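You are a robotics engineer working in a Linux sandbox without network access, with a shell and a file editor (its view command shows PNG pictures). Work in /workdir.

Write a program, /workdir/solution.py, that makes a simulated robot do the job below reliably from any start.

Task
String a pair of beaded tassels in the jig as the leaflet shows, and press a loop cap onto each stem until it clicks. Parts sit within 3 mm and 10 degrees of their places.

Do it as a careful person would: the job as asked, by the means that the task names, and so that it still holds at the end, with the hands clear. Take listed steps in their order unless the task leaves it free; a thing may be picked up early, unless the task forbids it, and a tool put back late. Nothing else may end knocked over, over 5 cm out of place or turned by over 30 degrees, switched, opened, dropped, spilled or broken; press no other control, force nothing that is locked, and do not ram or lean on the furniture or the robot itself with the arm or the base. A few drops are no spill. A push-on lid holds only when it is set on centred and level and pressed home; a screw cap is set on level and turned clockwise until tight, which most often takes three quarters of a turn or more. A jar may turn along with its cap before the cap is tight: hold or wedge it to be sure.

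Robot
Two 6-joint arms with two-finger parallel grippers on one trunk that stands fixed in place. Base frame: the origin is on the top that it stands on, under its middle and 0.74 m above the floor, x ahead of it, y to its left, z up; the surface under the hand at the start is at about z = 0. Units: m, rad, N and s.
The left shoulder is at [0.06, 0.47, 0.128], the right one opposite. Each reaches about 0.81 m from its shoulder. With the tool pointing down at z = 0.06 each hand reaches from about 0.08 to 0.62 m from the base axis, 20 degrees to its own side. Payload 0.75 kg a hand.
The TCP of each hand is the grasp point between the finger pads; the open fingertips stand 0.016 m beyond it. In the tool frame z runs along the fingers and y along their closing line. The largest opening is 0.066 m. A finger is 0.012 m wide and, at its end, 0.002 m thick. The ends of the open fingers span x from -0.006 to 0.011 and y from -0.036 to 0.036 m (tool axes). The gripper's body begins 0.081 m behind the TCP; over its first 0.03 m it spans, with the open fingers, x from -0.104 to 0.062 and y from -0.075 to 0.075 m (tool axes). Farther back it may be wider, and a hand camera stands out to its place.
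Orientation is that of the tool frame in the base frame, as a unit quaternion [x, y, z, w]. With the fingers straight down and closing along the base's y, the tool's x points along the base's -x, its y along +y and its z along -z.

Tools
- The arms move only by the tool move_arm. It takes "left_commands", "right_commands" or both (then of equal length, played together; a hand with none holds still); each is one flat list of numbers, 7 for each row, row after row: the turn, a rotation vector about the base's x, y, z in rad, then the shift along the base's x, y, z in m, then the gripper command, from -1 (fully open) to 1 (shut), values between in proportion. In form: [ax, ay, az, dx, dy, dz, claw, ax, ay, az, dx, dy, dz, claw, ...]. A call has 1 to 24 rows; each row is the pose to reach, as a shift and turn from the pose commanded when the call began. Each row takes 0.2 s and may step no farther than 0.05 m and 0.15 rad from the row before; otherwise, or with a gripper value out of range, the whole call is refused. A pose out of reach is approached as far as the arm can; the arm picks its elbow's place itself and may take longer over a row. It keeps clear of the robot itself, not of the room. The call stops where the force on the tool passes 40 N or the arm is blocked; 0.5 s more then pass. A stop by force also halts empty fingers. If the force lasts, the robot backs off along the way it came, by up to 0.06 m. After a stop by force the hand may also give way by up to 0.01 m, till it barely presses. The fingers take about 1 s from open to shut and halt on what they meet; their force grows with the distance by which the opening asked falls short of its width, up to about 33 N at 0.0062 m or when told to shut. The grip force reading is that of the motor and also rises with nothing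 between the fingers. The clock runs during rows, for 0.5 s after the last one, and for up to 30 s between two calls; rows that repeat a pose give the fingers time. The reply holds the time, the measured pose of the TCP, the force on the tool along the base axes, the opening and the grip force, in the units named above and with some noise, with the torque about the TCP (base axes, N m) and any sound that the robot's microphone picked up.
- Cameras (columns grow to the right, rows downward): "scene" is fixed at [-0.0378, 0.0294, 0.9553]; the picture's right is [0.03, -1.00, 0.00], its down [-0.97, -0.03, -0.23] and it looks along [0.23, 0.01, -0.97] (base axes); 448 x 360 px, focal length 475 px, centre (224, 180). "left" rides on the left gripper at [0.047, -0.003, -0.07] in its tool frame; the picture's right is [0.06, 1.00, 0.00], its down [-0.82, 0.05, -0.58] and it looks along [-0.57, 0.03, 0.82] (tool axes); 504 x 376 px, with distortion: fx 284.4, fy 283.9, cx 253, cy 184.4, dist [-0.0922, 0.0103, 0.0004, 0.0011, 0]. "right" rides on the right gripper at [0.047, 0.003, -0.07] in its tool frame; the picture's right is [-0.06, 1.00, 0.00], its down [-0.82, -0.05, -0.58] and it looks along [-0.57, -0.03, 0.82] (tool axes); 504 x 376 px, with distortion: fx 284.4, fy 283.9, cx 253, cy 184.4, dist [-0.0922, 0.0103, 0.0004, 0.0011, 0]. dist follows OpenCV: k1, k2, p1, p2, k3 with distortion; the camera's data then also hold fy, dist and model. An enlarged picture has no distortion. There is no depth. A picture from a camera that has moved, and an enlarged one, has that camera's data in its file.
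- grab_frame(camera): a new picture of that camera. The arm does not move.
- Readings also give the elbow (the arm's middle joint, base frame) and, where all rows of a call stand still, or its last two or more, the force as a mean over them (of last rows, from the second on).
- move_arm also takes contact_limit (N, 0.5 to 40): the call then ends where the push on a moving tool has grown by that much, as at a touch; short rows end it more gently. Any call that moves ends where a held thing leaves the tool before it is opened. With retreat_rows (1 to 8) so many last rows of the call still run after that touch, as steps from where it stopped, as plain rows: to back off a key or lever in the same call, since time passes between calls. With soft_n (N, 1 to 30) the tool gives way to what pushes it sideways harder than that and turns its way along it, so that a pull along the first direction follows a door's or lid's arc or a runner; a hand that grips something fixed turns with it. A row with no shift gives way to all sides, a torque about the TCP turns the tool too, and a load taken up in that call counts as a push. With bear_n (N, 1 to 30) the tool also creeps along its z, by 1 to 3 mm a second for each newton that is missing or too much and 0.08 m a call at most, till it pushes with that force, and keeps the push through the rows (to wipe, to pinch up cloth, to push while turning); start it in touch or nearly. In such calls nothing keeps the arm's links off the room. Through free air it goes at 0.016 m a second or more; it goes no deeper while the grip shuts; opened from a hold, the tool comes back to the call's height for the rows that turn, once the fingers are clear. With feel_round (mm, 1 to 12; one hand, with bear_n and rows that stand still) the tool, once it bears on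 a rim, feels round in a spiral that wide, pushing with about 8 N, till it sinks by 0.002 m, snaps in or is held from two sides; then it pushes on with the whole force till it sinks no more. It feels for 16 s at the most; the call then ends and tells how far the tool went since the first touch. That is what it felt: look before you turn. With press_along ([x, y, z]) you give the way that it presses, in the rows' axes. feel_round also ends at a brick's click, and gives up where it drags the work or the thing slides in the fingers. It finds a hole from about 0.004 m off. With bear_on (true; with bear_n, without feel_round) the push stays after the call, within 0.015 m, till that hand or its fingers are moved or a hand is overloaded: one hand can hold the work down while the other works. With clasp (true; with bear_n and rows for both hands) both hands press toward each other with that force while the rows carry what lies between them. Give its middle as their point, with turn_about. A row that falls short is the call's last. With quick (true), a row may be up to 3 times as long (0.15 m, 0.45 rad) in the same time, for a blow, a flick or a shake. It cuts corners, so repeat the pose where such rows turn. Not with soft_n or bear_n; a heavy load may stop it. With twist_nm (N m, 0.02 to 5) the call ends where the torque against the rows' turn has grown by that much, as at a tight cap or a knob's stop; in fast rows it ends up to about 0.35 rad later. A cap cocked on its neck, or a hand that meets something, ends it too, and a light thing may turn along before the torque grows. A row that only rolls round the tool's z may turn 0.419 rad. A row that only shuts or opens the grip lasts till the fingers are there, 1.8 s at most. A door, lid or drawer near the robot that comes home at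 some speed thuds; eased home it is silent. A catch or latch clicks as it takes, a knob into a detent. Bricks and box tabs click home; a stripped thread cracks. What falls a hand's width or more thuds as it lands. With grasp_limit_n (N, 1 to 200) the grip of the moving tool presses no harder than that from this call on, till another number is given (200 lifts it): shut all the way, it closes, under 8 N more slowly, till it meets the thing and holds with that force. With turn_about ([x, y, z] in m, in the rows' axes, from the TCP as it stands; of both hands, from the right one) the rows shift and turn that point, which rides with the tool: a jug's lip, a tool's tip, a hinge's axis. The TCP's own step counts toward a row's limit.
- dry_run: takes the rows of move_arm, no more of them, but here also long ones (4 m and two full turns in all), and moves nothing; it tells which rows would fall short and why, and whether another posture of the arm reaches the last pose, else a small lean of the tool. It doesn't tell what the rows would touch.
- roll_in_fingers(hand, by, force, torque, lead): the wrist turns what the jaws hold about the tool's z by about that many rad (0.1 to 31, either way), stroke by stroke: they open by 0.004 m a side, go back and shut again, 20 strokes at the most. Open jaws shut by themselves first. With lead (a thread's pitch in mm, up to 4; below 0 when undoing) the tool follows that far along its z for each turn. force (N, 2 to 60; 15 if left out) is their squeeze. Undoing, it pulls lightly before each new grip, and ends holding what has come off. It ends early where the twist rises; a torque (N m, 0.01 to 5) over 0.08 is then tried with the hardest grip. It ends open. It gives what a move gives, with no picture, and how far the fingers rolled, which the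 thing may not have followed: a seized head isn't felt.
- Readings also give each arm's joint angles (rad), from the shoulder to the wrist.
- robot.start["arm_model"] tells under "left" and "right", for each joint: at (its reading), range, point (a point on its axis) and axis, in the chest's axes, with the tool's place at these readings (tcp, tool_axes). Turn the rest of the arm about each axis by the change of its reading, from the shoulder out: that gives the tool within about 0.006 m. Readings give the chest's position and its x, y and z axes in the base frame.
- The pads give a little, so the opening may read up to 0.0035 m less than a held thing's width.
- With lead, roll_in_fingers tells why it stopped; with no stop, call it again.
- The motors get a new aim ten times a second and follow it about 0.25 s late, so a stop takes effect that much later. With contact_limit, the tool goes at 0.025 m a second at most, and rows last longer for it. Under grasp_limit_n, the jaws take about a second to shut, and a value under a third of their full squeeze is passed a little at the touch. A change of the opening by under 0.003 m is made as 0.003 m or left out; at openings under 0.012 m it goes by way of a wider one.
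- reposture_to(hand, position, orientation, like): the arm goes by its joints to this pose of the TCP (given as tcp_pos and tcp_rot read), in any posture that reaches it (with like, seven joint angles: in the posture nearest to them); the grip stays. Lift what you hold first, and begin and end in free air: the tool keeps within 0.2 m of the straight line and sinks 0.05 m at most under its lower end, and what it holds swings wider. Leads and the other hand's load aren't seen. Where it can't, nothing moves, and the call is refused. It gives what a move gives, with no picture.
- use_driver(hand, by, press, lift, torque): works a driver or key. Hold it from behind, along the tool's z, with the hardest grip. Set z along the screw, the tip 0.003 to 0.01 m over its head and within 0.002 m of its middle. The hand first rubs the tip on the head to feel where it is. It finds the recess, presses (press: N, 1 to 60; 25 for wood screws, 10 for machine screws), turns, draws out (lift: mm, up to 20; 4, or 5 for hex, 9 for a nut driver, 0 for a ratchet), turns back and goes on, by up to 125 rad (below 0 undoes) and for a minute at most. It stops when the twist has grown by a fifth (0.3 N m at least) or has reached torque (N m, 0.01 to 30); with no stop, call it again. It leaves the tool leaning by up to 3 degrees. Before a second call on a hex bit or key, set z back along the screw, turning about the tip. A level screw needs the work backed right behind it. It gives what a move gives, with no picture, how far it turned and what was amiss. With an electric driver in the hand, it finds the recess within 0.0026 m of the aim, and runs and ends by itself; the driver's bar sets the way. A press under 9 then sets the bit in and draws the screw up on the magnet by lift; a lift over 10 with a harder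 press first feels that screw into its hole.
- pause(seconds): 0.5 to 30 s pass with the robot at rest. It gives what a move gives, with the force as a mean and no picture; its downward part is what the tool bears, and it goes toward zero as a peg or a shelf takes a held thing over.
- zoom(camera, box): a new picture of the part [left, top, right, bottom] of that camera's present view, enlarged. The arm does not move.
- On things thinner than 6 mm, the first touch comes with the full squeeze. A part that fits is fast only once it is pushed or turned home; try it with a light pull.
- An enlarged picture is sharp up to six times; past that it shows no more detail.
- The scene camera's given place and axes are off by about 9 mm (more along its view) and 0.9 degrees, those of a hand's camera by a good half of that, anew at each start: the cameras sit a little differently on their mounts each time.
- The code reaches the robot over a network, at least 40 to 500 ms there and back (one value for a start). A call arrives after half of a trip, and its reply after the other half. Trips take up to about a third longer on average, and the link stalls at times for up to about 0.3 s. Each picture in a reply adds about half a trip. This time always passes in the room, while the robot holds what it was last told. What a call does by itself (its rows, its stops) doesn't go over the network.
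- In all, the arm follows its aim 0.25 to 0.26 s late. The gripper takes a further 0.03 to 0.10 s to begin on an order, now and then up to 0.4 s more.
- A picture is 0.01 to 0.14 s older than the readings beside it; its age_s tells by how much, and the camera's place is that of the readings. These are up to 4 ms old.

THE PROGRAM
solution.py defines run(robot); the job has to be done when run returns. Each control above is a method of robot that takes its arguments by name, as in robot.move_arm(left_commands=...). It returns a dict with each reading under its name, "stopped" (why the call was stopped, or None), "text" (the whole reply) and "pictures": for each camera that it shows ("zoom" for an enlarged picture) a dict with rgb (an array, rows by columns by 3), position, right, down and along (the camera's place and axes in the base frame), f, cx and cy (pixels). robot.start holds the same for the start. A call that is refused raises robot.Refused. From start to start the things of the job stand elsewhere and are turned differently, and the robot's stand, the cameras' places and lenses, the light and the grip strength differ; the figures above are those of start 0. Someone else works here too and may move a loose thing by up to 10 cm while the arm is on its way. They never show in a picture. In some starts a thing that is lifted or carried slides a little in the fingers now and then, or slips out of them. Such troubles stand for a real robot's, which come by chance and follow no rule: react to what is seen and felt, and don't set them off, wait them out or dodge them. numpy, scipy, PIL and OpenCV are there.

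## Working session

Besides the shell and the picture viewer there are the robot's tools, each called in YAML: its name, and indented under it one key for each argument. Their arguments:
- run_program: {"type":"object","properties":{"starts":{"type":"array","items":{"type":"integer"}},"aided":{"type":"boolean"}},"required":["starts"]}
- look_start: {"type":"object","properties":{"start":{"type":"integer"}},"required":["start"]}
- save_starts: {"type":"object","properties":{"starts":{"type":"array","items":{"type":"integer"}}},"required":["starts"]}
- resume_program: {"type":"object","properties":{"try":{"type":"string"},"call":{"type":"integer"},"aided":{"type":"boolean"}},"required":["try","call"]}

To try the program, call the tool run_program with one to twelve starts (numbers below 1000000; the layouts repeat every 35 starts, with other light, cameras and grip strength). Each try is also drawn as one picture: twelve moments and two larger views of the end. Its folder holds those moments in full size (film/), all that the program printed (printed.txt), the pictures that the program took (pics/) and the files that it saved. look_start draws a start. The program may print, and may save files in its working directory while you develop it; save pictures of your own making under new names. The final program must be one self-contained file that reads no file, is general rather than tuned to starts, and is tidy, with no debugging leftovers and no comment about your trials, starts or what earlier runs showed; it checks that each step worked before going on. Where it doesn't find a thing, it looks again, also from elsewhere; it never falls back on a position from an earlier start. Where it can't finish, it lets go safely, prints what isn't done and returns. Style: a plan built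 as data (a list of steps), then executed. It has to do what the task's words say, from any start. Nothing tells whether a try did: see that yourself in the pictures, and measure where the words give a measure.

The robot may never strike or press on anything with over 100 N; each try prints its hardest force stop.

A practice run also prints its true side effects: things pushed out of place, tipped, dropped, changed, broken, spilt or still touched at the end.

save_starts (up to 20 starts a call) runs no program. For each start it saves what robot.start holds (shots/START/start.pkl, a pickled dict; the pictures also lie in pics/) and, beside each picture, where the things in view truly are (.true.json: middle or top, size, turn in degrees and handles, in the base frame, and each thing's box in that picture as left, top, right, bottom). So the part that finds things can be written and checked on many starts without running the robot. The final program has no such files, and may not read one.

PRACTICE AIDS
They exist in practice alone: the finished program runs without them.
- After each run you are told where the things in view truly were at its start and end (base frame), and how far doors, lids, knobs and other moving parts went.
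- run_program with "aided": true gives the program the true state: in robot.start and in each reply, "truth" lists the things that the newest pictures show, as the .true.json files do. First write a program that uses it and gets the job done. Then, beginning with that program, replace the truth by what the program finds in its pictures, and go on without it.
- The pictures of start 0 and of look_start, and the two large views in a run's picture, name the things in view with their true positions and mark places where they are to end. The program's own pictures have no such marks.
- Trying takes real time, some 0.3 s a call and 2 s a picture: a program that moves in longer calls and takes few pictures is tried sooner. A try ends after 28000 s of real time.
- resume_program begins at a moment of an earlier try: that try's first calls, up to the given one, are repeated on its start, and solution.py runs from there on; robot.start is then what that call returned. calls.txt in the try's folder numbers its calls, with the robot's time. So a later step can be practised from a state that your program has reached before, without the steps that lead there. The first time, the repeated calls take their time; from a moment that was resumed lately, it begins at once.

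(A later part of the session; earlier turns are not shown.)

View /workdir/tmp/m.png

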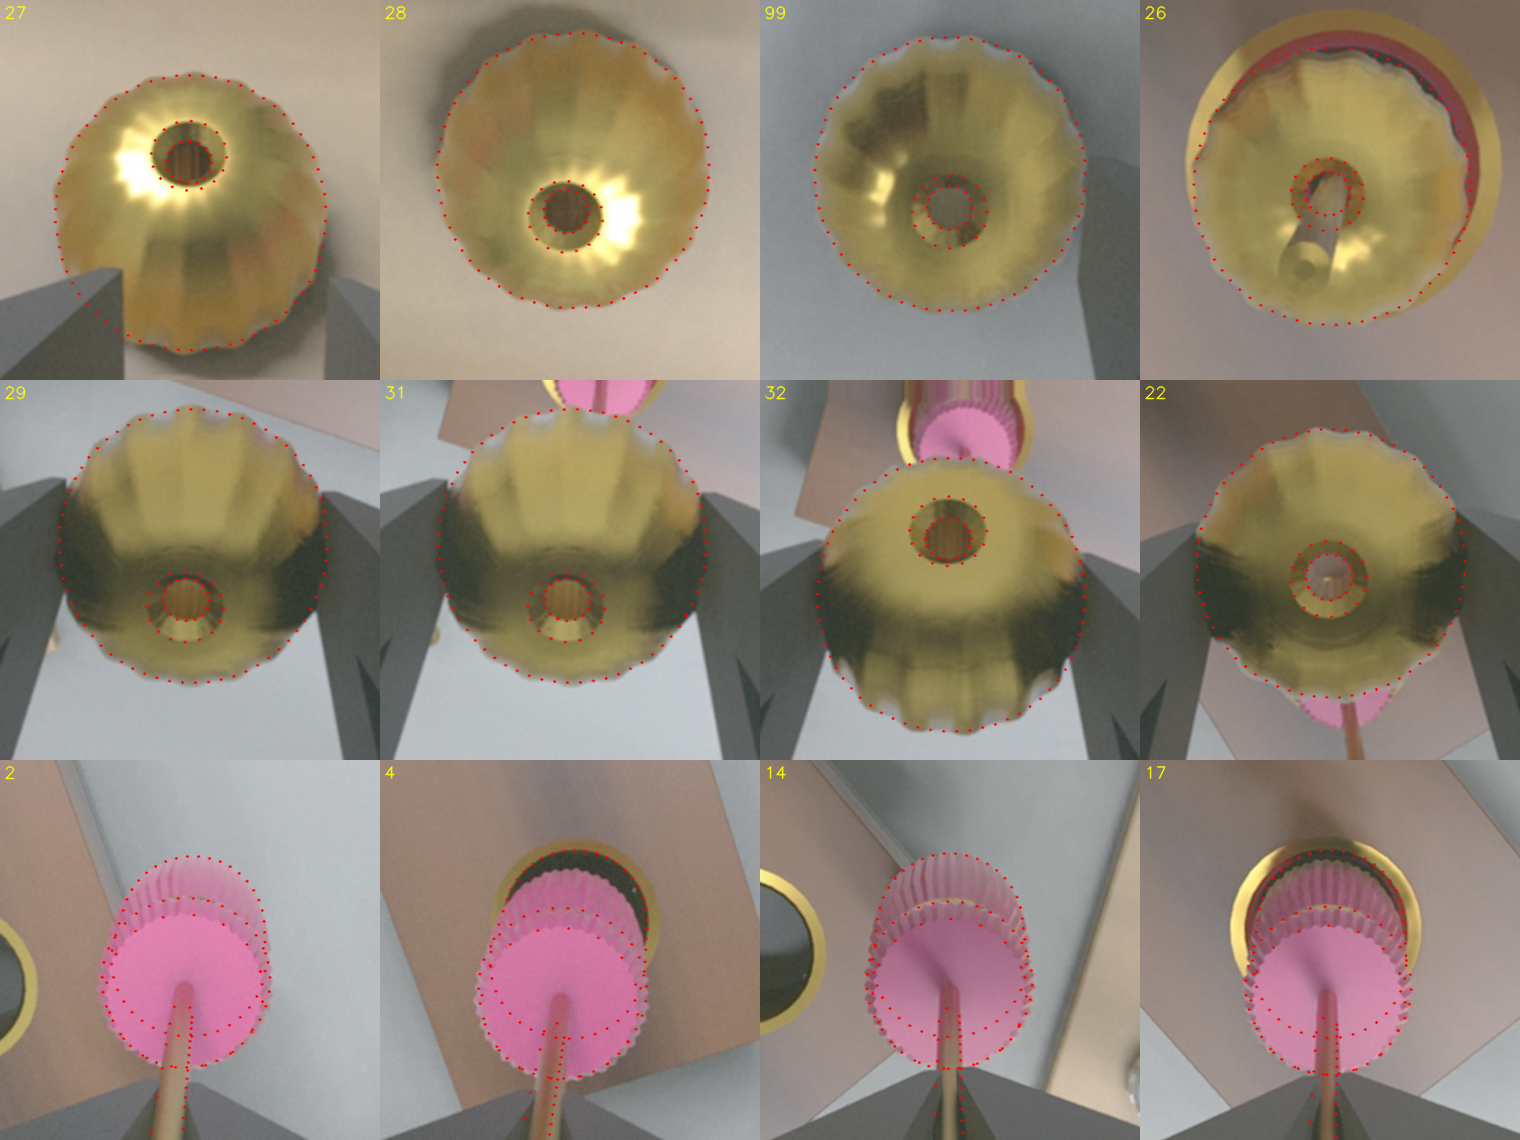

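```bash
cd /workdir && ls && wc -l src/*.py && cat mk.sh && cat src/a_base.py src/b_kin.py src/c_cal.py
```

```text
__pycache__
an.py
an2.py
an3.py
dev.py
devlog.py
ed.py
exp1.py
exp2.py
exp3.py
exp4.py
exp5.py
full.py
kin.py
load.py
mk.sh
mk_near.py
mont.py
near.py
old
opt_survey.py
pics
plot_lay.py
rec.py
runs
sfm.py
shots
show.sh
solution.py
src
start0
sv.py
t_big.py
t_cal.py
t_col.py
t_det.py
t_fing.py
t_fit.py
t_fr.py
t_fr2.py
t_grip.py
t_k.py
t_near.py
t_ov.py
t_plan.py
t_scene.py
t_shape.py
t_shots.py
t_tip.py
t_x.py
tab.py
tmp
viz.py
vw.py
   75 src/a_base.py
  168 src/b_kin.py
  130 src/c_cal.py
  170 src/c_fit.py
   86 src/c_things.py
  168 src/c_u_scene.py
  152 src/d_arm.py
   93 src/e_room.py
  222 src/e_stock.py
  162 src/f_grasp.py
  106 src/g_look.py
  195 src/h_skills.py
   83 src/i_cap.py
   87 src/j_job.py
 1897 total
cat > /workdir/solution.py <<F
import sys; sys.path.insert(0,'/workdir'); sys.dont_write_bytecode=True
import rec, $1
def run(robot): $1.main(rec.Rec(robot))
F
"""Strings a pair of beaded tassels in the jig and presses a loop cap onto each stem."""
import contextlib
import copy
import itertools
from collections import namedtuple

import cv2
import numpy as np
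from scipy import ndimage
from scipy.sparse.csgraph import dijkstra
from scipy.spatial.transform import Rotation

MM = 0.001
DEG = np.pi / 180
X, Y, UP = np.eye(3)
HANDS = ("left", "right")


class Trouble(Exception):
    """A step did not go as it should."""


# ---------------------------------------------------------------- geometry

def norm(v):
    return np.sqrt(np.sum(np.square(v), axis=-1))


def unit(v):
    return np.asarray(v) / np.maximum(norm(v), 1e-12)[..., None]


def turn(vector):
    """Rotation matrix of a rotation vector, or a stack of them."""
    vector = np.asarray(vector, float)
    return Rotation.from_rotvec(vector.reshape(-1, 3)).as_matrix().reshape(vector.shape + (3,))


def turn_of(matrix):
    """Rotation vector of a rotation matrix."""
    return Rotation.from_matrix(matrix).as_rotvec()


def about(axis, angle):
    """Rotation matrices about the base's x (0), y (1) or z (2)."""
    i, j = (axis + 1) % 3, (axis + 2) % 3
    matrix = np.zeros(np.shape(angle) + (3, 3))
    matrix[..., axis, axis] = 1
    matrix[..., i, i] = matrix[..., j, j] = np.cos(angle)
    matrix[..., j, i] = np.sin(angle)
    matrix[..., i, j] = -matrix[..., j, i]
    return matrix


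def swing(start, end):
    """The least rotation that takes one direction to another."""
    return turn(unit(np.cross(start, end) + 1e-9 * X) * angle_between(start, end)[..., None])


def angle_between(a, b):
    return np.arccos(np.clip(np.sum(unit(a) * unit(b), axis=-1), -1, 1))


def heading(angle):
    return np.stack([np.cos(angle), np.sin(angle), np.zeros_like(angle)], -1)


def tool_axes(yaw, pitch=0.0, roll=0.0):
    """Fingers down, camera on the side away from yaw; a positive pitch lifts the camera's side."""
    return about(2, yaw) @ about(1, pitch) @ about(0, roll) @ np.diag([-1.0, 1, -1])


def grid(*ranges):
    """Every combination of the values, one a row."""
    return np.stack(np.meshgrid(*ranges, indexing="ij"), -1).reshape(-1, len(ranges))


# ---------------------------------------------------------------- arm model

JOINTS = [0, 1, 3, 4, 5, 6]
# Errors of an arm's readings: joint zeros, base turn and shift, camera turn and shift.
ERROR_SPREAD = np.repeat([0.01, 0.04, 0.008, 0.005, 0.007, 0.004], 3)
Chain = namedtuple("Chain", "tcp tool elbow wrist axes")


class Kinematics:
    """One arm: where its motors say it is, and where that truly is."""

    def __init__(self, start, hand):
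        model = start["arm_model"][hand]
        points = np.array(model["point"])[JOINTS] + start["chest position"]
        tcp = np.add(model["tcp"], start["chest position"])
        tool = Rotation.from_matrix(np.array(model["tool_axes"]).T).as_matrix()
        self.limits = np.array(model["range"])[JOINTS]
        self.shoulder = points[1]
        forward, bone = unit(np.cross(model["axis"][1], UP)), points[2] - points[1]
        self.upper_arm = np.array([bone @ forward, 0, bone[2]]) @ about(1, model["at"][1])
        self.forearm, self.hand = norm(points[4] - points[2]), norm(tcp - points[4])
        position, axes = camera_pose(start["pictures"][hand])
        self.mount = (position - tcp) @ tool, tool.T @ axes
        self.errors = np.zeros(len(ERROR_SPREAD))

    def read_chain(self, q):
        """The arm as its motors tell it, for one posture or a stack of them."""
        links = [about(2, -q[..., 0])]
        for i, (axis, sense) in enumerate([(1, 1), (1, 1), (2, -1), (1, 1), (2, -1)], 1):
            links.append(links[-1] @ about(axis, sense * q[..., i]))
        elbow = self.shoulder + links[1] @ self.upper_arm
        wrist = elbow + links[2][..., 2] * self.forearm
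        axes = [-links[0][..., 2], links[1][..., 1], links[2][..., 1],
                -links[3][..., 2], links[4][..., 1], -links[5][..., 2]]
        return Chain(wrist + links[5][..., 2] * self.hand, links[5], elbow, wrist, np.stack(axes, -2))

    def read_posture(self, tcp, tool):
        """Inverse of read_chain, with the elbow up; out of reach, the arm is stretched."""
        x, y, z = np.moveaxis(tcp - tool[..., 2] * self.hand - self.shoulder, -1, 0)
        out, upper = np.hypot(x, y), norm(self.upper_arm)
        crook = np.arctan2(self.upper_arm[0], self.upper_arm[2])
        cosine = (out ** 2 + z ** 2 - upper ** 2 - self.forearm ** 2) / (2 * upper * self.forearm)
        bend = np.arccos(np.clip(cosine, -1, 1))
        rise = np.arctan2(out, z) - np.arctan2(self.forearm * np.sin(bend), upper + self.forearm * np.cos(bend))
        m = about(1, -rise - bend) @ about(2, -np.arctan2(y, x)) @ tool
        return np.stack([-np.arctan2(y, x), rise - crook, bend + crook,
                         -np.arctan2(m[..., 1, 2], m[..., 0, 2]), np.arccos(np.clip(m[..., 2, 2], -1, 1)),
                         -np.arctan2(m[..., 2, 1], -m[..., 2, 0])], -1)

    def base(self):
        lean = turn(self.errors[6:9])
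        return lean, self.shoulder + self.errors[9:12] - lean @ self.shoulder

    def chain(self, q):
        """The arm as it truly is."""
        (lean, shift), read = self.base(), self.read_chain(q + self.errors[:6])
        tcp, elbow, wrist = (point @ lean.T + shift for point in (read.tcp, read.elbow, read.wrist))
        return Chain(tcp, lean @ read.tool, elbow, wrist, read.axes @ lean.T)

    def posture(self, tcp, tool):
        """Joint readings that truly put the tool at a pose."""
        lean, shift = self.base()
        return self.read_posture((tcp - shift) @ lean, lean.T @ tool) - self.errors[:6]

    def carry(self, rotation, shift):
        """Expresses the arm in another frame."""
        lean = rotation @ self.base()[0]
        self.errors[9:12] = rotation @ (self.shoulder + self.errors[9:12]) + shift - self.shoulder
        self.errors[6:9] = turn_of(lean)

    def camera_in_tool(self):
        return self.mount[0] + self.errors[15:18], turn(self.errors[12:15]) @ self.mount[1]

    def camera_twists(self, q):
        """Turn and shift of the camera for a unit of each error."""
        chain, none, each = self.chain(q), np.zeros((3, 3)), np.eye(3)
        position = chain.tcp + chain.tool @ self.camera_in_tool()[0]
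        pivots = np.array([self.shoulder] * 2 + [chain.elbow] + [chain.wrist] * 3)
        return np.vstack([np.c_[chain.axes, np.cross(chain.axes, position - pivots)],
                          np.c_[each, np.cross(each, position - self.shoulder)], np.c_[none, each],
                          np.c_[chain.tool.T, none], np.c_[none, chain.tool.T]])


# ---------------------------------------------------------------- pictures

# Corners of a finger in the tool's axes, y counted outward from half the opening; the tip first.
FINGER = np.array([(8.7, 0, 15.3), (-1, 0, 16), (8.7, 1.7, 15.3), (-1, 1.7, 16), (-29, 6, -50), (22, 5, -40),
                   (-26, 26, -42), (19, 23, -32), (30, 6, -50), (30, 28, -50), (-29, 28, -55)]) * MM


def finger_points(corners, side, opening):
    return (corners + Y * opening / 2) * [1, side, 1]


def camera_pose(picture):
    axes = np.c_[picture["right"], picture["down"], picture["along"]]
    return np.array(picture["position"], float), Rotation.from_matrix(axes).as_matrix()


def sample(image, pixels):
    """Bilinear values at rows of pixels; zero outside."""
    return cv2.remap(image, pixels.astype(np.float32), None, cv2.INTER_LINEAR)


class View:
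    """A picture of a hand's camera, free of distortion, with the camera's true pose."""

    def __init__(self, picture, kinematics, opening):
        self.kinematics, self.opening = kinematics, opening
        self.rgb, self.f = np.ascontiguousarray(picture["rgb"]), float(picture["f"])
        self.centre = np.array([picture["cx"], picture["cy"]]) - 0.5
        if picture.get("dist") is not None:
            lens = self.lens()
            lens[1, 1] = picture.get("fy", self.f)
            maps = cv2.initUndistortRectifyMap(lens, np.array(picture["dist"], float), None, self.lens(),
                                               self.rgb.shape[1::-1], cv2.CV_32FC1)
            self.rgb = cv2.remap(self.rgb, *maps, cv2.INTER_CUBIC, borderMode=cv2.BORDER_REPLICATE)
        position, axes = camera_pose(picture)
        tool = axes @ kinematics.mount[1].T
        self.q = kinematics.read_posture(position - tool @ kinematics.mount[0], tool)
        self.place()

    def place(self):
        self.tcp, self.tool = self.kinematics.chain(self.q)[:2]
        position, axes = self.kinematics.camera_in_tool()
        self.position, self.axes = self.tcp + self.tool @ position, self.tool @ axes

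    def in_tool(self):
        """The same view with the tool's axes as its frame."""
        view = copy.copy(self)
        view.tcp, view.tool = np.zeros(3), np.eye(3)
        view.position, view.axes = self.kinematics.camera_in_tool()
        return view

    def lens(self):
        return np.array([[self.f, 0, self.centre[0]], [0, self.f, self.centre[1]], [0, 0, 1]])

    def depth(self, points):
        return (points - self.position) @ self.axes[:, 2]

    def pixels(self, points):
        local = (points - self.position) @ self.axes
        return self.centre + self.f * local[..., :2] / np.maximum(local[..., 2:], MM)

    def rays(self, pixels):
        flat = (np.asarray(pixels, float) - self.centre) / self.f
        return unit(np.concatenate([flat, np.ones_like(flat[..., :1])], -1) @ self.axes.T)

    def shift_rates(self, points):
        """Pixels that each point moves for a unit of shift along x, y and z."""
        local = (points - self.position) @ self.axes
        rates = self.axes.T[:2] - local[:, :2, None] / local[:, 2:, None] * self.axes[:, 2]
        return rates * self.f / local[:, 2:, None]

    def free(self, margin):
        """1 where no finger hides the picture."""
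        mask = np.ones(self.rgb.shape[:2], np.uint8)
        for side in (-1, 1):
            corners = self.pixels(self.tcp + finger_points(FINGER, side, self.opening) @ self.tool.T)
            hull = cv2.convexHull(np.round(corners).astype(np.int32))
            cv2.fillConvexPoly(mask, hull, 0)
            cv2.polylines(mask, [hull], True, 0, 1 + int(2 * margin * self.f / 0.09))
        return mask

    def shows(self, points, margin=2 * MM):
        return sample(self.free(margin), self.pixels(np.reshape(points, (1, -1, 3))))[0] > 0


# ---------------------------------------------------------------- calibration

def picture_features(view):
    grey = cv2.cvtColor(view.rgb, cv2.COLOR_RGB2GRAY)
    sift = cv2.SIFT_create(700, contrastThreshold=0.015, enable_precise_upscale=True)
    keys, codes = sift.detectAndCompute(grey, view.free(5 * MM))
    if len(keys) < 2:
        return np.zeros((0, 2)), np.zeros((0, 128), np.float32)
    return np.array([key.pt for key in keys]), np.sqrt(codes / codes.sum(1, keepdims=True))


def matched_features(views):
    """Rows of: first view, its feature, second view, its feature. Also each view's features."""
    features = [picture_features(view) for view in views]
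    matches = []
    for i, j in itertools.combinations(range(len(views)), 2):
        likeness = features[i][1] @ features[j][1].T
        if min(likeness.shape) < 2:
            continue
        best, top = likeness.argmax(1), np.partition(likeness, -2, axis=1)
        mutual = likeness.argmax(0)[best] == np.arange(len(best))
        matches += [(i, k, j, best[k])
                    for k in np.flatnonzero(mutual & (1 - top[:, -1] < 0.6 * (1 - top[:, -2])))]
    return np.array(matches), [spots for spots, _ in features]


def feature_tracks(matches, spots):
    """Joins matches into tracks; gives the track, the view and the pixel of each sighting."""
    group = {}
    for i, a, j, b in matches:
        joined = group.get((i, a), {(i, a)}) | group.get((j, b), {(j, b)})
        if len({view for view, _ in joined}) == len(joined):
            group.update(dict.fromkeys(joined, joined))
    tracks = {id(members): members for members in group.values()}.values()
    rows = np.array([(n, i, *spots[i][k]) for n, track in enumerate(tracks) for i, k in track])
    return rows[:, 0].astype(int), rows[:, 1].astype(int), rows[:, 2:]


def sum_by(index, values, count):
    total = np.zeros((count,) + values.shape[1:])
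    np.add.at(total, index, values)
    return total


def find_fingertips(views):
    """Rows of a view, a fingertip in the tool's axes and its pixel, from views of one camera."""
    grey = np.percentile([view.rgb.mean(2) for view in views], 85, axis=0).astype(np.float32)
    view, found = views[0], []
    for side in (-1, 1):
        tip = finger_points(FINGER[0], side, view.opening)
        left, top = np.round(view.pixels(view.tcp + view.tool @ tip)).astype(int) - 45
        around = grey[top:top + 90, left:left + 90]
        rows, columns = np.nonzero(around < np.percentile(around, [2, 90]).mean())
        corner = np.argmin(rows + 0.6 * side * columns)
        guess = np.float32([[[left + columns[corner], top + rows[corner]]]])
        found.append((view, tip, cv2.cornerSubPix(grey, guess, (7, 7), (-1, -1), (3, 30, 0.01))[0, 0]))
    return found


def adjust(arms, views, track, seen_in, pixel, tolerance, fingertips):
    """One step of bundle adjustment over the errors of both arms.

    Returns the points and the misfit of each sighting in pixels, both before the step."""
    count, size = track.max() + 1, len(ERROR_SPREAD)
    members = [np.flatnonzero(seen_in == i) for i in range(len(views))]
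    rays, origins = np.zeros((len(track), 3)), np.zeros((len(track), 3))
    for view, rows in zip(views, members):
        rays[rows], origins[rows] = view.rays(pixel[rows]), view.position
    off = np.eye(3) - rays[:, :, None] * rays[:, None, :]
    points = np.linalg.solve(sum_by(track, off, count) + 1e-9 * np.eye(3),
                             sum_by(track, off @ origins[..., None], count))[..., 0]
    misfit, by_point = np.zeros((len(track), 2)), np.zeros((len(track), 2, 3))
    by_error = np.zeros((len(track), 2, 2 * size))
    for view, rows in zip(views, members):
        seen = points[track[rows]]
        ahead = (view.depth(seen) > 0.1) & (view.depth(seen) < 1.0)
        misfit[rows] = np.where(ahead[:, None], view.pixels(seen) - pixel[rows], 1e3)
        by_point[rows] = view.shift_rates(seen) * ahead[:, None, None]
        twists = view.kinematics.camera_twists(view.q)
        motion = np.cross(twists[:, :3], (seen - view.position)[:, None]) + twists[:, 3:]
        first = arms.index(view.kinematics) * size
        by_error[rows, :, first:first + size] = -by_point[rows] @ motion.transpose(0, 2, 1)
    worst = np.zeros(count)
    np.maximum.at(worst, track, norm(misfit))
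    weight = (1 / (1 + (worst[track] / tolerance) ** 2) / max(0.5, tolerance / 2))[:, None, None]
    by_point, by_error = by_point * weight, by_error * weight
    weighted, transposed = misfit[..., None] * weight, by_point.transpose(0, 2, 1)
    loose = np.linalg.inv(sum_by(track, transposed @ by_point, count) + np.eye(3))
    by_error -= by_point @ (loose @ sum_by(track, transposed @ by_error, count))[track]
    rows, values = [by_error.reshape(-1, 2 * size)], [weighted.ravel()]
    for n, arm in enumerate(arms):
        block = np.eye(2 * size)[n * size:(n + 1) * size]
        rows.append(block / ERROR_SPREAD[:, None])
        values.append(arm.errors / ERROR_SPREAD)
    for view, in_tool, found in fingertips:
        tip = (view.tcp + view.tool @ in_tool)[None]
        twists = view.kinematics.camera_twists(view.q)[12:18]
        motion = np.cross(twists[:, :3], tip - view.position) + twists[:, 3:]
        first = arms.index(view.kinematics) * size + 12
        rows.append(np.zeros((2, 2 * size)))
        rows[-1][:, first:first + 6] = -3 * view.shift_rates(tip)[0] @ motion.T
        values.append(3 * (view.pixels(tip)[0] - found))
    rows, values = np.vstack(rows), np.concatenate(values)
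    step = np.linalg.solve(rows.T @ rows, -rows.T @ values)
    for n, arm in enumerate(arms):
        arm.errors += step[n * size:(n + 1) * size]
    for view in views:
        view.place()
    return points, norm(misfit)


def calibrate(arms, views):
    """Finds the errors of the arms' readings from features that several views share.

    Returns the features' places and how many sightings of each arm agree with the result."""
    fingertips = [tip for arm in arms for tip in find_fingertips([v for v in views if v.kinematics is arm])]
    matches, spots = matched_features(views)
    track, seen_in = np.repeat(np.arange(len(matches)), 2), matches[:, [0, 2]].ravel()
    pixel = np.array([spots[i][k] for i, k in matches.reshape(-1, 2)])
    for tolerance in (20, 12, 8, 5, 3, 2, 1.5, 1):
        _, misfit = adjust(arms, views, track, seen_in, pixel, tolerance, fingertips)
    track, seen_in, pixel = feature_tracks(matches[misfit.reshape(-1, 2).max(1) < 1.5], spots)
    for tolerance in (2, 1, 0.8, 0.8, 0.8):
        points, misfit = adjust(arms, views, track, seen_in, pixel, tolerance, fingertips)
    good = misfit < 1
    agreeing = [sum(good[seen_in == i].sum() for i, view in enumerate(views) if view.kinematics is arm)
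                for arm in arms]
    return points[np.bincount(track, good) >= 3], agreeing
```

```bash
cd /workdir && cat src/c_fit.py src/c_things.py
```

```text
# ---------------------------------------------------------------- fitting shapes to pictures

Pose = namedtuple("Pose", "position axes")
# score: the share of a shape's edges that were found; evidence: how many more than chance would give.
Fit = namedtuple("Fit", "position axes score evidence doubt")
CHANCE = 0.25


def circle(radius, z=0.0, lean=0.0, least=-2.0, count=16, x=0.0):
    """A rim, in mm, that shows where the camera's direction meets its leaning normal by least."""
    out = heading(np.arange(count) * 2 * np.pi / count)
    return np.c_[(out * radius + [x, 0, z]) * MM, np.cross(UP, out),
                 UP * np.cos(lean * DEG) + out * np.sin(lean * DEG), np.full(count, least), np.zeros(count)]


def upturned(edges):
    return edges * ([1, -1, -1] * 3 + [1, 1])


def revolved(profile):
    """Points of a convex body turned from a profile of radii and heights in mm."""
    return np.vstack([circle(radius, z, count=36)[:, :3] for radius, z in profile])


def arc(radius, height, first, last, middle=0.0):
    angles = np.linspace(first, last, 2 + int((last - first) / 11)) * DEG
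    return list(zip(radius * np.cos(angles), middle + height * np.sin(angles)))


class Shape:
    """Convex bodies, which show by their outlines, and edges.

    An edge's row holds a point, the tangent, a normal, how much that must face the camera,
    and the radius of the wire whose side it is."""

    def __init__(self, bodies, edges=(), spacing=1.2 * MM):
        self.bodies, self.edges, self.spacing = bodies, np.vstack([np.zeros((0, 11)), *edges]), spacing
        self.points = np.vstack([*bodies, self.edges[:, :3]])
        self.extent, self.radius = norm(self.points).max(), norm(self.points[:, :2]).max()

    def outline(self, pose, view):
        """Points on the edges that a view shows, and their normals in its picture."""
        edges = self.edges
        points = pose.position + edges[:, :3] @ pose.axes.T
        rays, tangents = unit(view.position - points), edges[:, 3:6] @ pose.axes.T
        points = points + unit(np.cross(tangents, rays)) * edges[:, 10:]
        shown = np.sum(rays * (edges[:, 6:9] @ pose.axes.T), 1) > edges[:, 9]
        points, tangents = [points[shown]], [tangents[shown]]
        for body in self.bodies:
            body = pose.position + body @ pose.axes.T
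            hull = cv2.convexHull(view.pixels(body).astype(np.float32), returnPoints=False)[:, 0]
            loop = body[np.r_[hull, hull[0]]]
            steps = np.diff(loop, axis=0)
            way = np.r_[0, np.cumsum(norm(np.cross(steps, unit(loop[1:] - view.position))))]
            marks = np.arange(self.spacing / 2, way[-1], self.spacing)
            points.append(np.stack([np.interp(marks, way, column) for column in loop.T], 1))
            tangents.append(steps[np.searchsorted(way, marks) - 1])
        points, tangents = np.vstack(points), np.vstack(tangents)
        flat = np.einsum("nij,nj->ni", view.shift_rates(points), tangents)
        return points, unit(flat[:, ::-1] * [1, -1])


def patch(view, point, radius, held=False):
    """The surroundings of a point as a view of their own, with a field of their edges.

    The field holds the cosine and sine of twice each edge's direction, times its strength."""
    own, along = copy.copy(view), unit(point - view.position)
    distance, right = norm(point - view.position), unit(np.cross(view.axes[:, 1], along))
    sharpness = view.f / view.depth(point)
    own.scale = min(1.6 * sharpness, 6 / MM, 200 / radius)
    size = 2 * int(radius * own.scale) + 1
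    own.axes, own.f = np.c_[right, np.cross(along, right), along], own.scale * distance
    own.centre, own.point, own.held = np.full(2, size // 2, float), point, held
    warp = view.lens() @ view.axes.T @ own.axes @ np.linalg.inv(own.lens())
    flags = cv2.INTER_CUBIC | cv2.WARP_INVERSE_MAP
    smooth = cv2.GaussianBlur(view.rgb, (0, 0), max(0.3, 0.4 * sharpness / own.scale))
    own.rgb = cv2.warpPerspective(smooth, warp, (size, size), flags=flags, borderMode=cv2.BORDER_REPLICATE)
    free = np.ones(view.rgb.shape[:2], np.uint8) if held else view.free(0.7 * MM)
    own.open = cv2.warpPerspective(free, warp, (size, size), flags=cv2.WARP_INVERSE_MAP)
    channels = np.float32([[0.33, 0.34, 0.33], [1, -1, 0], [0.5, 0.5, -1]])
    tones = cv2.GaussianBlur(cv2.transform(np.log(own.rgb + np.float32(25)), channels), (0, 0), 1.0)
    dx, dy = (cv2.Sobel(tones, cv2.CV_32F, *order, scale=1 / 8) for order in ((1, 0), (0, 1)))
    twice = np.dstack([(dx * dx - dy * dy).sum(2), 2 * (dx * dy).sum(2)])
    strength, angle = np.sqrt(norm(twice)), np.arctan2(twice[..., 1], twice[..., 0]) / 2
    here = np.indices((size, size))[::-1].transpose(1, 2, 0)
    step = np.dstack([np.cos(angle), np.sin(angle)])
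    crest = (strength >= sample(strength, here + step)) & (strength >= sample(strength, here - step))
    weight = crest * own.open * strength ** 2 / (strength ** 2 + 0.014 ** 2) * np.abs(step).max(2)
    own.field = (unit(twice) * weight[..., None]).astype(np.float32)
    return own


def nearest_edges(view, pixels, normals, width):
    """For each pixel: how far along its normal a like edge lies, and how surely there is one."""
    offsets = np.linspace(-2.5, 2.5, 2 * int(2.5 * width + 2) + 1) * width
    found = sample(view.field, pixels[:, None] + offsets[:, None] * normals[:, None])
    twice = np.c_[normals[:, 0] ** 2 - normals[:, 1] ** 2, 2 * normals[:, 0] * normals[:, 1]]
    likeness = np.maximum(np.einsum("nki,ni->nk", found, twice), 0) ** 3 / (np.sum(found ** 2, -1) + 1e-6)
    likeness *= np.exp(-0.5 * (offsets / width) ** 2) * (offsets[1] - offsets[0])
    total = likeness.sum(1)
    return likeness @ offsets / (total + 1e-6), np.minimum(total, 1)


def fit(shape, guess, patches, widths=(1.2, 0.8, 0.6, 0.4, 0.3, 0.25, 0.25), leeway=(4 * MM, 20 * DEG)):
    """Draws a shape onto the edges in the patches, looking for them within each width (mm) in turn.

    leeway tells how far the guess may be off, in shift and in turn, as one number or three."""
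    position, axes = guess[:2]
    spread = np.r_[np.broadcast_to(leeway[0], 3), np.broadcast_to(leeway[1], 3), [0.3 * MM] * 2 * len(patches)]
    slips = np.zeros((len(patches), 2))
    for width in widths:
        strayed = np.r_[position - guess.position, turn_of(axes @ guess.axes.T), slips.ravel()]
        rows, values, found, sought = [np.diag(1 / spread)], [-strayed / spread], 0, 1e-6
        for n, view in enumerate(patches):
            points, normals = shape.outline(Pose(position, axes), view)
            pixels = view.pixels(points) + slips[n] * view.scale
            reach = max(width * MM * view.scale, 1.0)
            offsets, surety = nearest_edges(view, pixels, normals, reach)
            rates = np.einsum("ni,nij->nj", normals, view.shift_rates(points))
            row = np.zeros((len(points), len(spread)))
            row[:, :6] = np.c_[rates, np.cross(points - position, rates)]
            row[:, 6 + 2 * n:8 + 2 * n] = normals * view.scale
            weight = np.sqrt(surety) / reach
            rows.append(row * weight[:, None])
            values.append(1.2 * offsets * weight)
            found += surety.sum()
            sought += np.maximum(sample(view.open, pixels[None]), 0.3).sum()
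        rows = np.vstack(rows)
        doubt = np.linalg.inv(rows.T @ rows)
        step = doubt @ (rows.T @ np.concatenate(values))
        position, axes, slips = position + step[:3], turn(step[3:6]) @ axes, slips + step[6:].reshape(-1, 2)
    return Fit(position, axes, found / sought, found - CHANCE * sought, np.sqrt(np.diag(doubt)[:6]))


def search(shape, patches, orientations, leeway, keep=5, heights=0.0):
    """The likeliest poses near the point that the patches surround, each orientation raised by its height."""
    centres = patches[0].point + np.outer(np.broadcast_to(heights, len(orientations)), UP)
    shifts = grid(*[np.linspace(-reach, reach, 1 + 2 * min(10, int(reach / (0.6 * MM)))) for reach in leeway])
    scores = np.zeros((len(orientations), len(shifts)))
    for view in patches:
        shrink = min(1.0, 2.5 / MM / view.scale, 50 / (shape.extent * view.scale))
        field = cv2.resize(cv2.GaussianBlur(view.field, (0, 0), 1.2 / shrink), None, fx=shrink, fy=shrink)
        half = int(1.3 * shape.extent * view.scale * shrink) + 2
        field = cv2.copyMakeBorder(field, half, half, half, half, cv2.BORDER_CONSTANT)
        for row, centre, axes in zip(scores, centres, orientations):
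            points, normals = shape.outline(Pose(centre, axes), view)
            spots = np.clip(np.round((view.pixels(points) - view.pixels(centre)) * shrink), -half, half)
            template = np.zeros((2 * half + 1, 2 * half + 1, 2), np.float32)
            np.add.at(template, tuple((half + spots.astype(int)).T[::-1]),
                      np.c_[normals[:, 0] ** 2 - normals[:, 1] ** 2, 2 * normals[:, 0] * normals[:, 1]])
            places = ((view.pixels(centre + shifts) + 0.5) * shrink - 0.5)[None]
            matches = sample(cv2.matchTemplate(field, template, cv2.TM_CCORR), places)[0]
            row += matches / shrink / np.sqrt(len(points))
    poses = []
    for i in np.argsort(-scores.max(1)):
        if len(poses) < keep and all(orientations[i][:, 2] @ pose.axes[:, 2] < 0.95 for pose in poses):
            poses.append(Pose(centres[i] + shifts[scores[i].argmax()], orientations[i]))
    return poses


def best_fit(shape, guesses, patches, **options):
    return max((fit(shape, guess, patches, **options) for guess in guesses), key=lambda found: found.evidence)


def directions(count, lowest=-1.0):
    """Orientations whose z axes spread evenly from straight up down to a height of lowest."""
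    z = np.linspace(1, lowest, count)
    return swing(UP, heading(np.arange(count) * 2.39996) * np.sqrt(1 - z ** 2)[:, None] + UP * z[:, None])


# ---------------------------------------------------------------- the things

def bore(z, depth=1.2):
    """The rims of the countersunk hole in a top face."""
    return [circle(3.1, z, 0, 0.15), circle(1.9, z - depth, -15, 0.6)]


def bead(profile, edges):
    """A shape with two like ends, from its upper half."""
    return Shape([revolved(profile + [(r, -z) for r, z in profile])], edges + [upturned(e) for e in edges])


def wire(edges, thickness):
    """Both sides of a wire that runs along some edges."""
    return [edges + np.eye(11)[10] * side * thickness / 2 * MM for side in (-1, 1)]


def standing(ring, z):
    """A flat ring set up in the plane of x and z, without the part that is sunk in its holder."""
    ring = ring[:, [0, 2, 1, 3, 5, 4, 6, 8, 7, 9, 10]]
    return ring[ring[:, 2] > 0.8 * ring[:, 2].min()] + np.eye(11)[2] * z


def rod(length):
    """The end of a stem, with its origin at the tip, which counts more than its sides."""
    end = revolved(arc(1.2, 1.2, -90, 90, -1.2))
    return Shape([np.vstack([end, end - UP * length]), end, end], spacing=0.4 * MM)


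def block(size, edges=()):
    """A box with its origin in the middle of its top."""
    corners = np.array([(1, 1, 0), (-1, 1, 0), (-1, -1, 0), (1, -1, 0)]) * size / 2
    rim = [[*(a + (b - a) * share), *unit(b - a), *UP, 0, 0]
           for a, b in zip(corners, np.roll(corners, 1, 0)) for share in np.linspace(0.05, 0.95, 25)]
    return Shape([np.vstack([corners, corners - UP * size[2]])], [np.array(rim), *edges], 8 * MM)


BOARD_SIZE, PIN_PITCH, PIN_TOP = np.array([164, 164, 8]) * MM, 56 * MM, 15 * MM
JIG_SIZE, SOCKET_OFFSET = np.array([170, 70, 40]) * MM, 50 * MM
LEAFLET_SIZE = np.array([0.3, 0.42, 0.31])
TASSEL_LENGTH, SOCKET_DEPTH, CAP_DEPTH, LOOP_HEIGHT = 164 * MM, 26 * MM, 7.4 * MM, 11.4 * MM

BOARD = block(BOARD_SIZE)
JIG = block(JIG_SIZE, [circle(radius, 1.5, 0, 0, 24, x) for radius in (14.4, 17.2) for x in (-50, 50)])
SOCKET = Shape([], [circle(radius, 1.5, 0, 0, 48) for radius in (14.4, 17.2)])
TASSEL = Shape([revolved([(13, -23), (11.5, 10)]), revolved([(8.8, 17), (11.3, 24.4), (10, 31.2)]),
                revolved([(1.2, 43), (1.2, 132.2), (0.6, 133)])], [circle(10, 31.2, 20, 0)], 2 * MM)
BELL = Shape([revolved(arc(12.8, 16.4, 0, 76, -7.6))],
             [*bore(8, 1.5), upturned(circle(12.8, 7.6, 45, 0.72, 32)), upturned(circle(1.9, -6, 0, 0.7))])
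BALL = bead(arc(13, 12.2, 0, 70), bore(11.3))
SPACER = bead([(9.6, 0), (8.9, 3.9), (3.1, 4.6)], bore(4.6) + [circle(8.9, 3.9, 50, -0.3, 32)])
DRUM = bead([(10.2, 6), (7, 11)], bore(11) + [circle(7, 11, 25, -0.1, 24), *wire(circle(10, 6, 80, 0.1, 24), 1)])
PEARL = bead(arc(8.5, 8.5, 0, 55.5), bore(7) + [circle(4.8, 7, 15, 0.1)])
CAP = Shape([revolved([(6.1, -7), (6.4, -6.5), (6.4, 3.8), (4, 7)])],
            [circle(4, 7, 20, 0.1), upturned(circle(6.2, 7, 45, 0.72, 24)), upturned(circle(2.5, 7, 0, 0.2))])
LOOPED_CAP = Shape(CAP.bodies, [CAP.edges, *wire(standing(circle(4.1, count=24), LOOP_HEIGHT), 1.8)])

# width: across the jaws; hold: how far up its axis it is gripped; foot: how far its lower face lies under
# its origin; rise: how much it adds to the string; span: how far it reaches from its origin.
Kind = namedtuple("Kind", "name colour shape width hold foot rise span two_ended")
KINDS = {name: Kind(name, colour, shape, *np.multiply(sizes, MM), two_ended)
         for name, colour, shape, sizes, two_ended in [
             ("tassel", "pink", TASSEL, (2.4, 87, 31, 62.2, 133), False),
             ("bell cap", "brass", BELL, (25, -3, 8, 15.8, 15), False),
             ("silk ball", "pink", BALL, (26, 0, 11.3, 22.6, 13), True),
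             ("stone spacer", "plain", SPACER, (18.5, 0, 4.5, 9, 10), True),
             ("drum bead", "green", DRUM, (20.5, 0, 11, 22, 13), True),
             ("pearl", "plain", PEARL, (17, 0, 7, 14, 9), True),
             ("loop cap", "brass", CAP, (12.8, 0, 7, 0, 17), False),
             ("spare bead", "other", BALL, (26, 0, 11.5, 23, 13), True)]}


def tints(rgb):
    """Lightness, red over green and green over blue, as logarithms."""
    r, g, b = np.moveaxis(np.log(rgb + np.float32(4)), -1, 0)
    return np.stack([(r + g + b) / 3 - np.log(124), r - g, g - b], -1)


def colour_masks(tint):
    red, yellow = tint[..., 1], tint[..., 2]
    masks = {"pink": (red > 0.5) & (yellow < -0.1), "green": (red < -0.25) & (yellow > 0),
             "brass": (np.abs(red - 0.2) < 0.25) & (yellow > 0.5)}
    masks["other"] = (np.hypot(red, yellow) > 0.55) & ~np.any(list(masks.values()), 0)
    return masks
```

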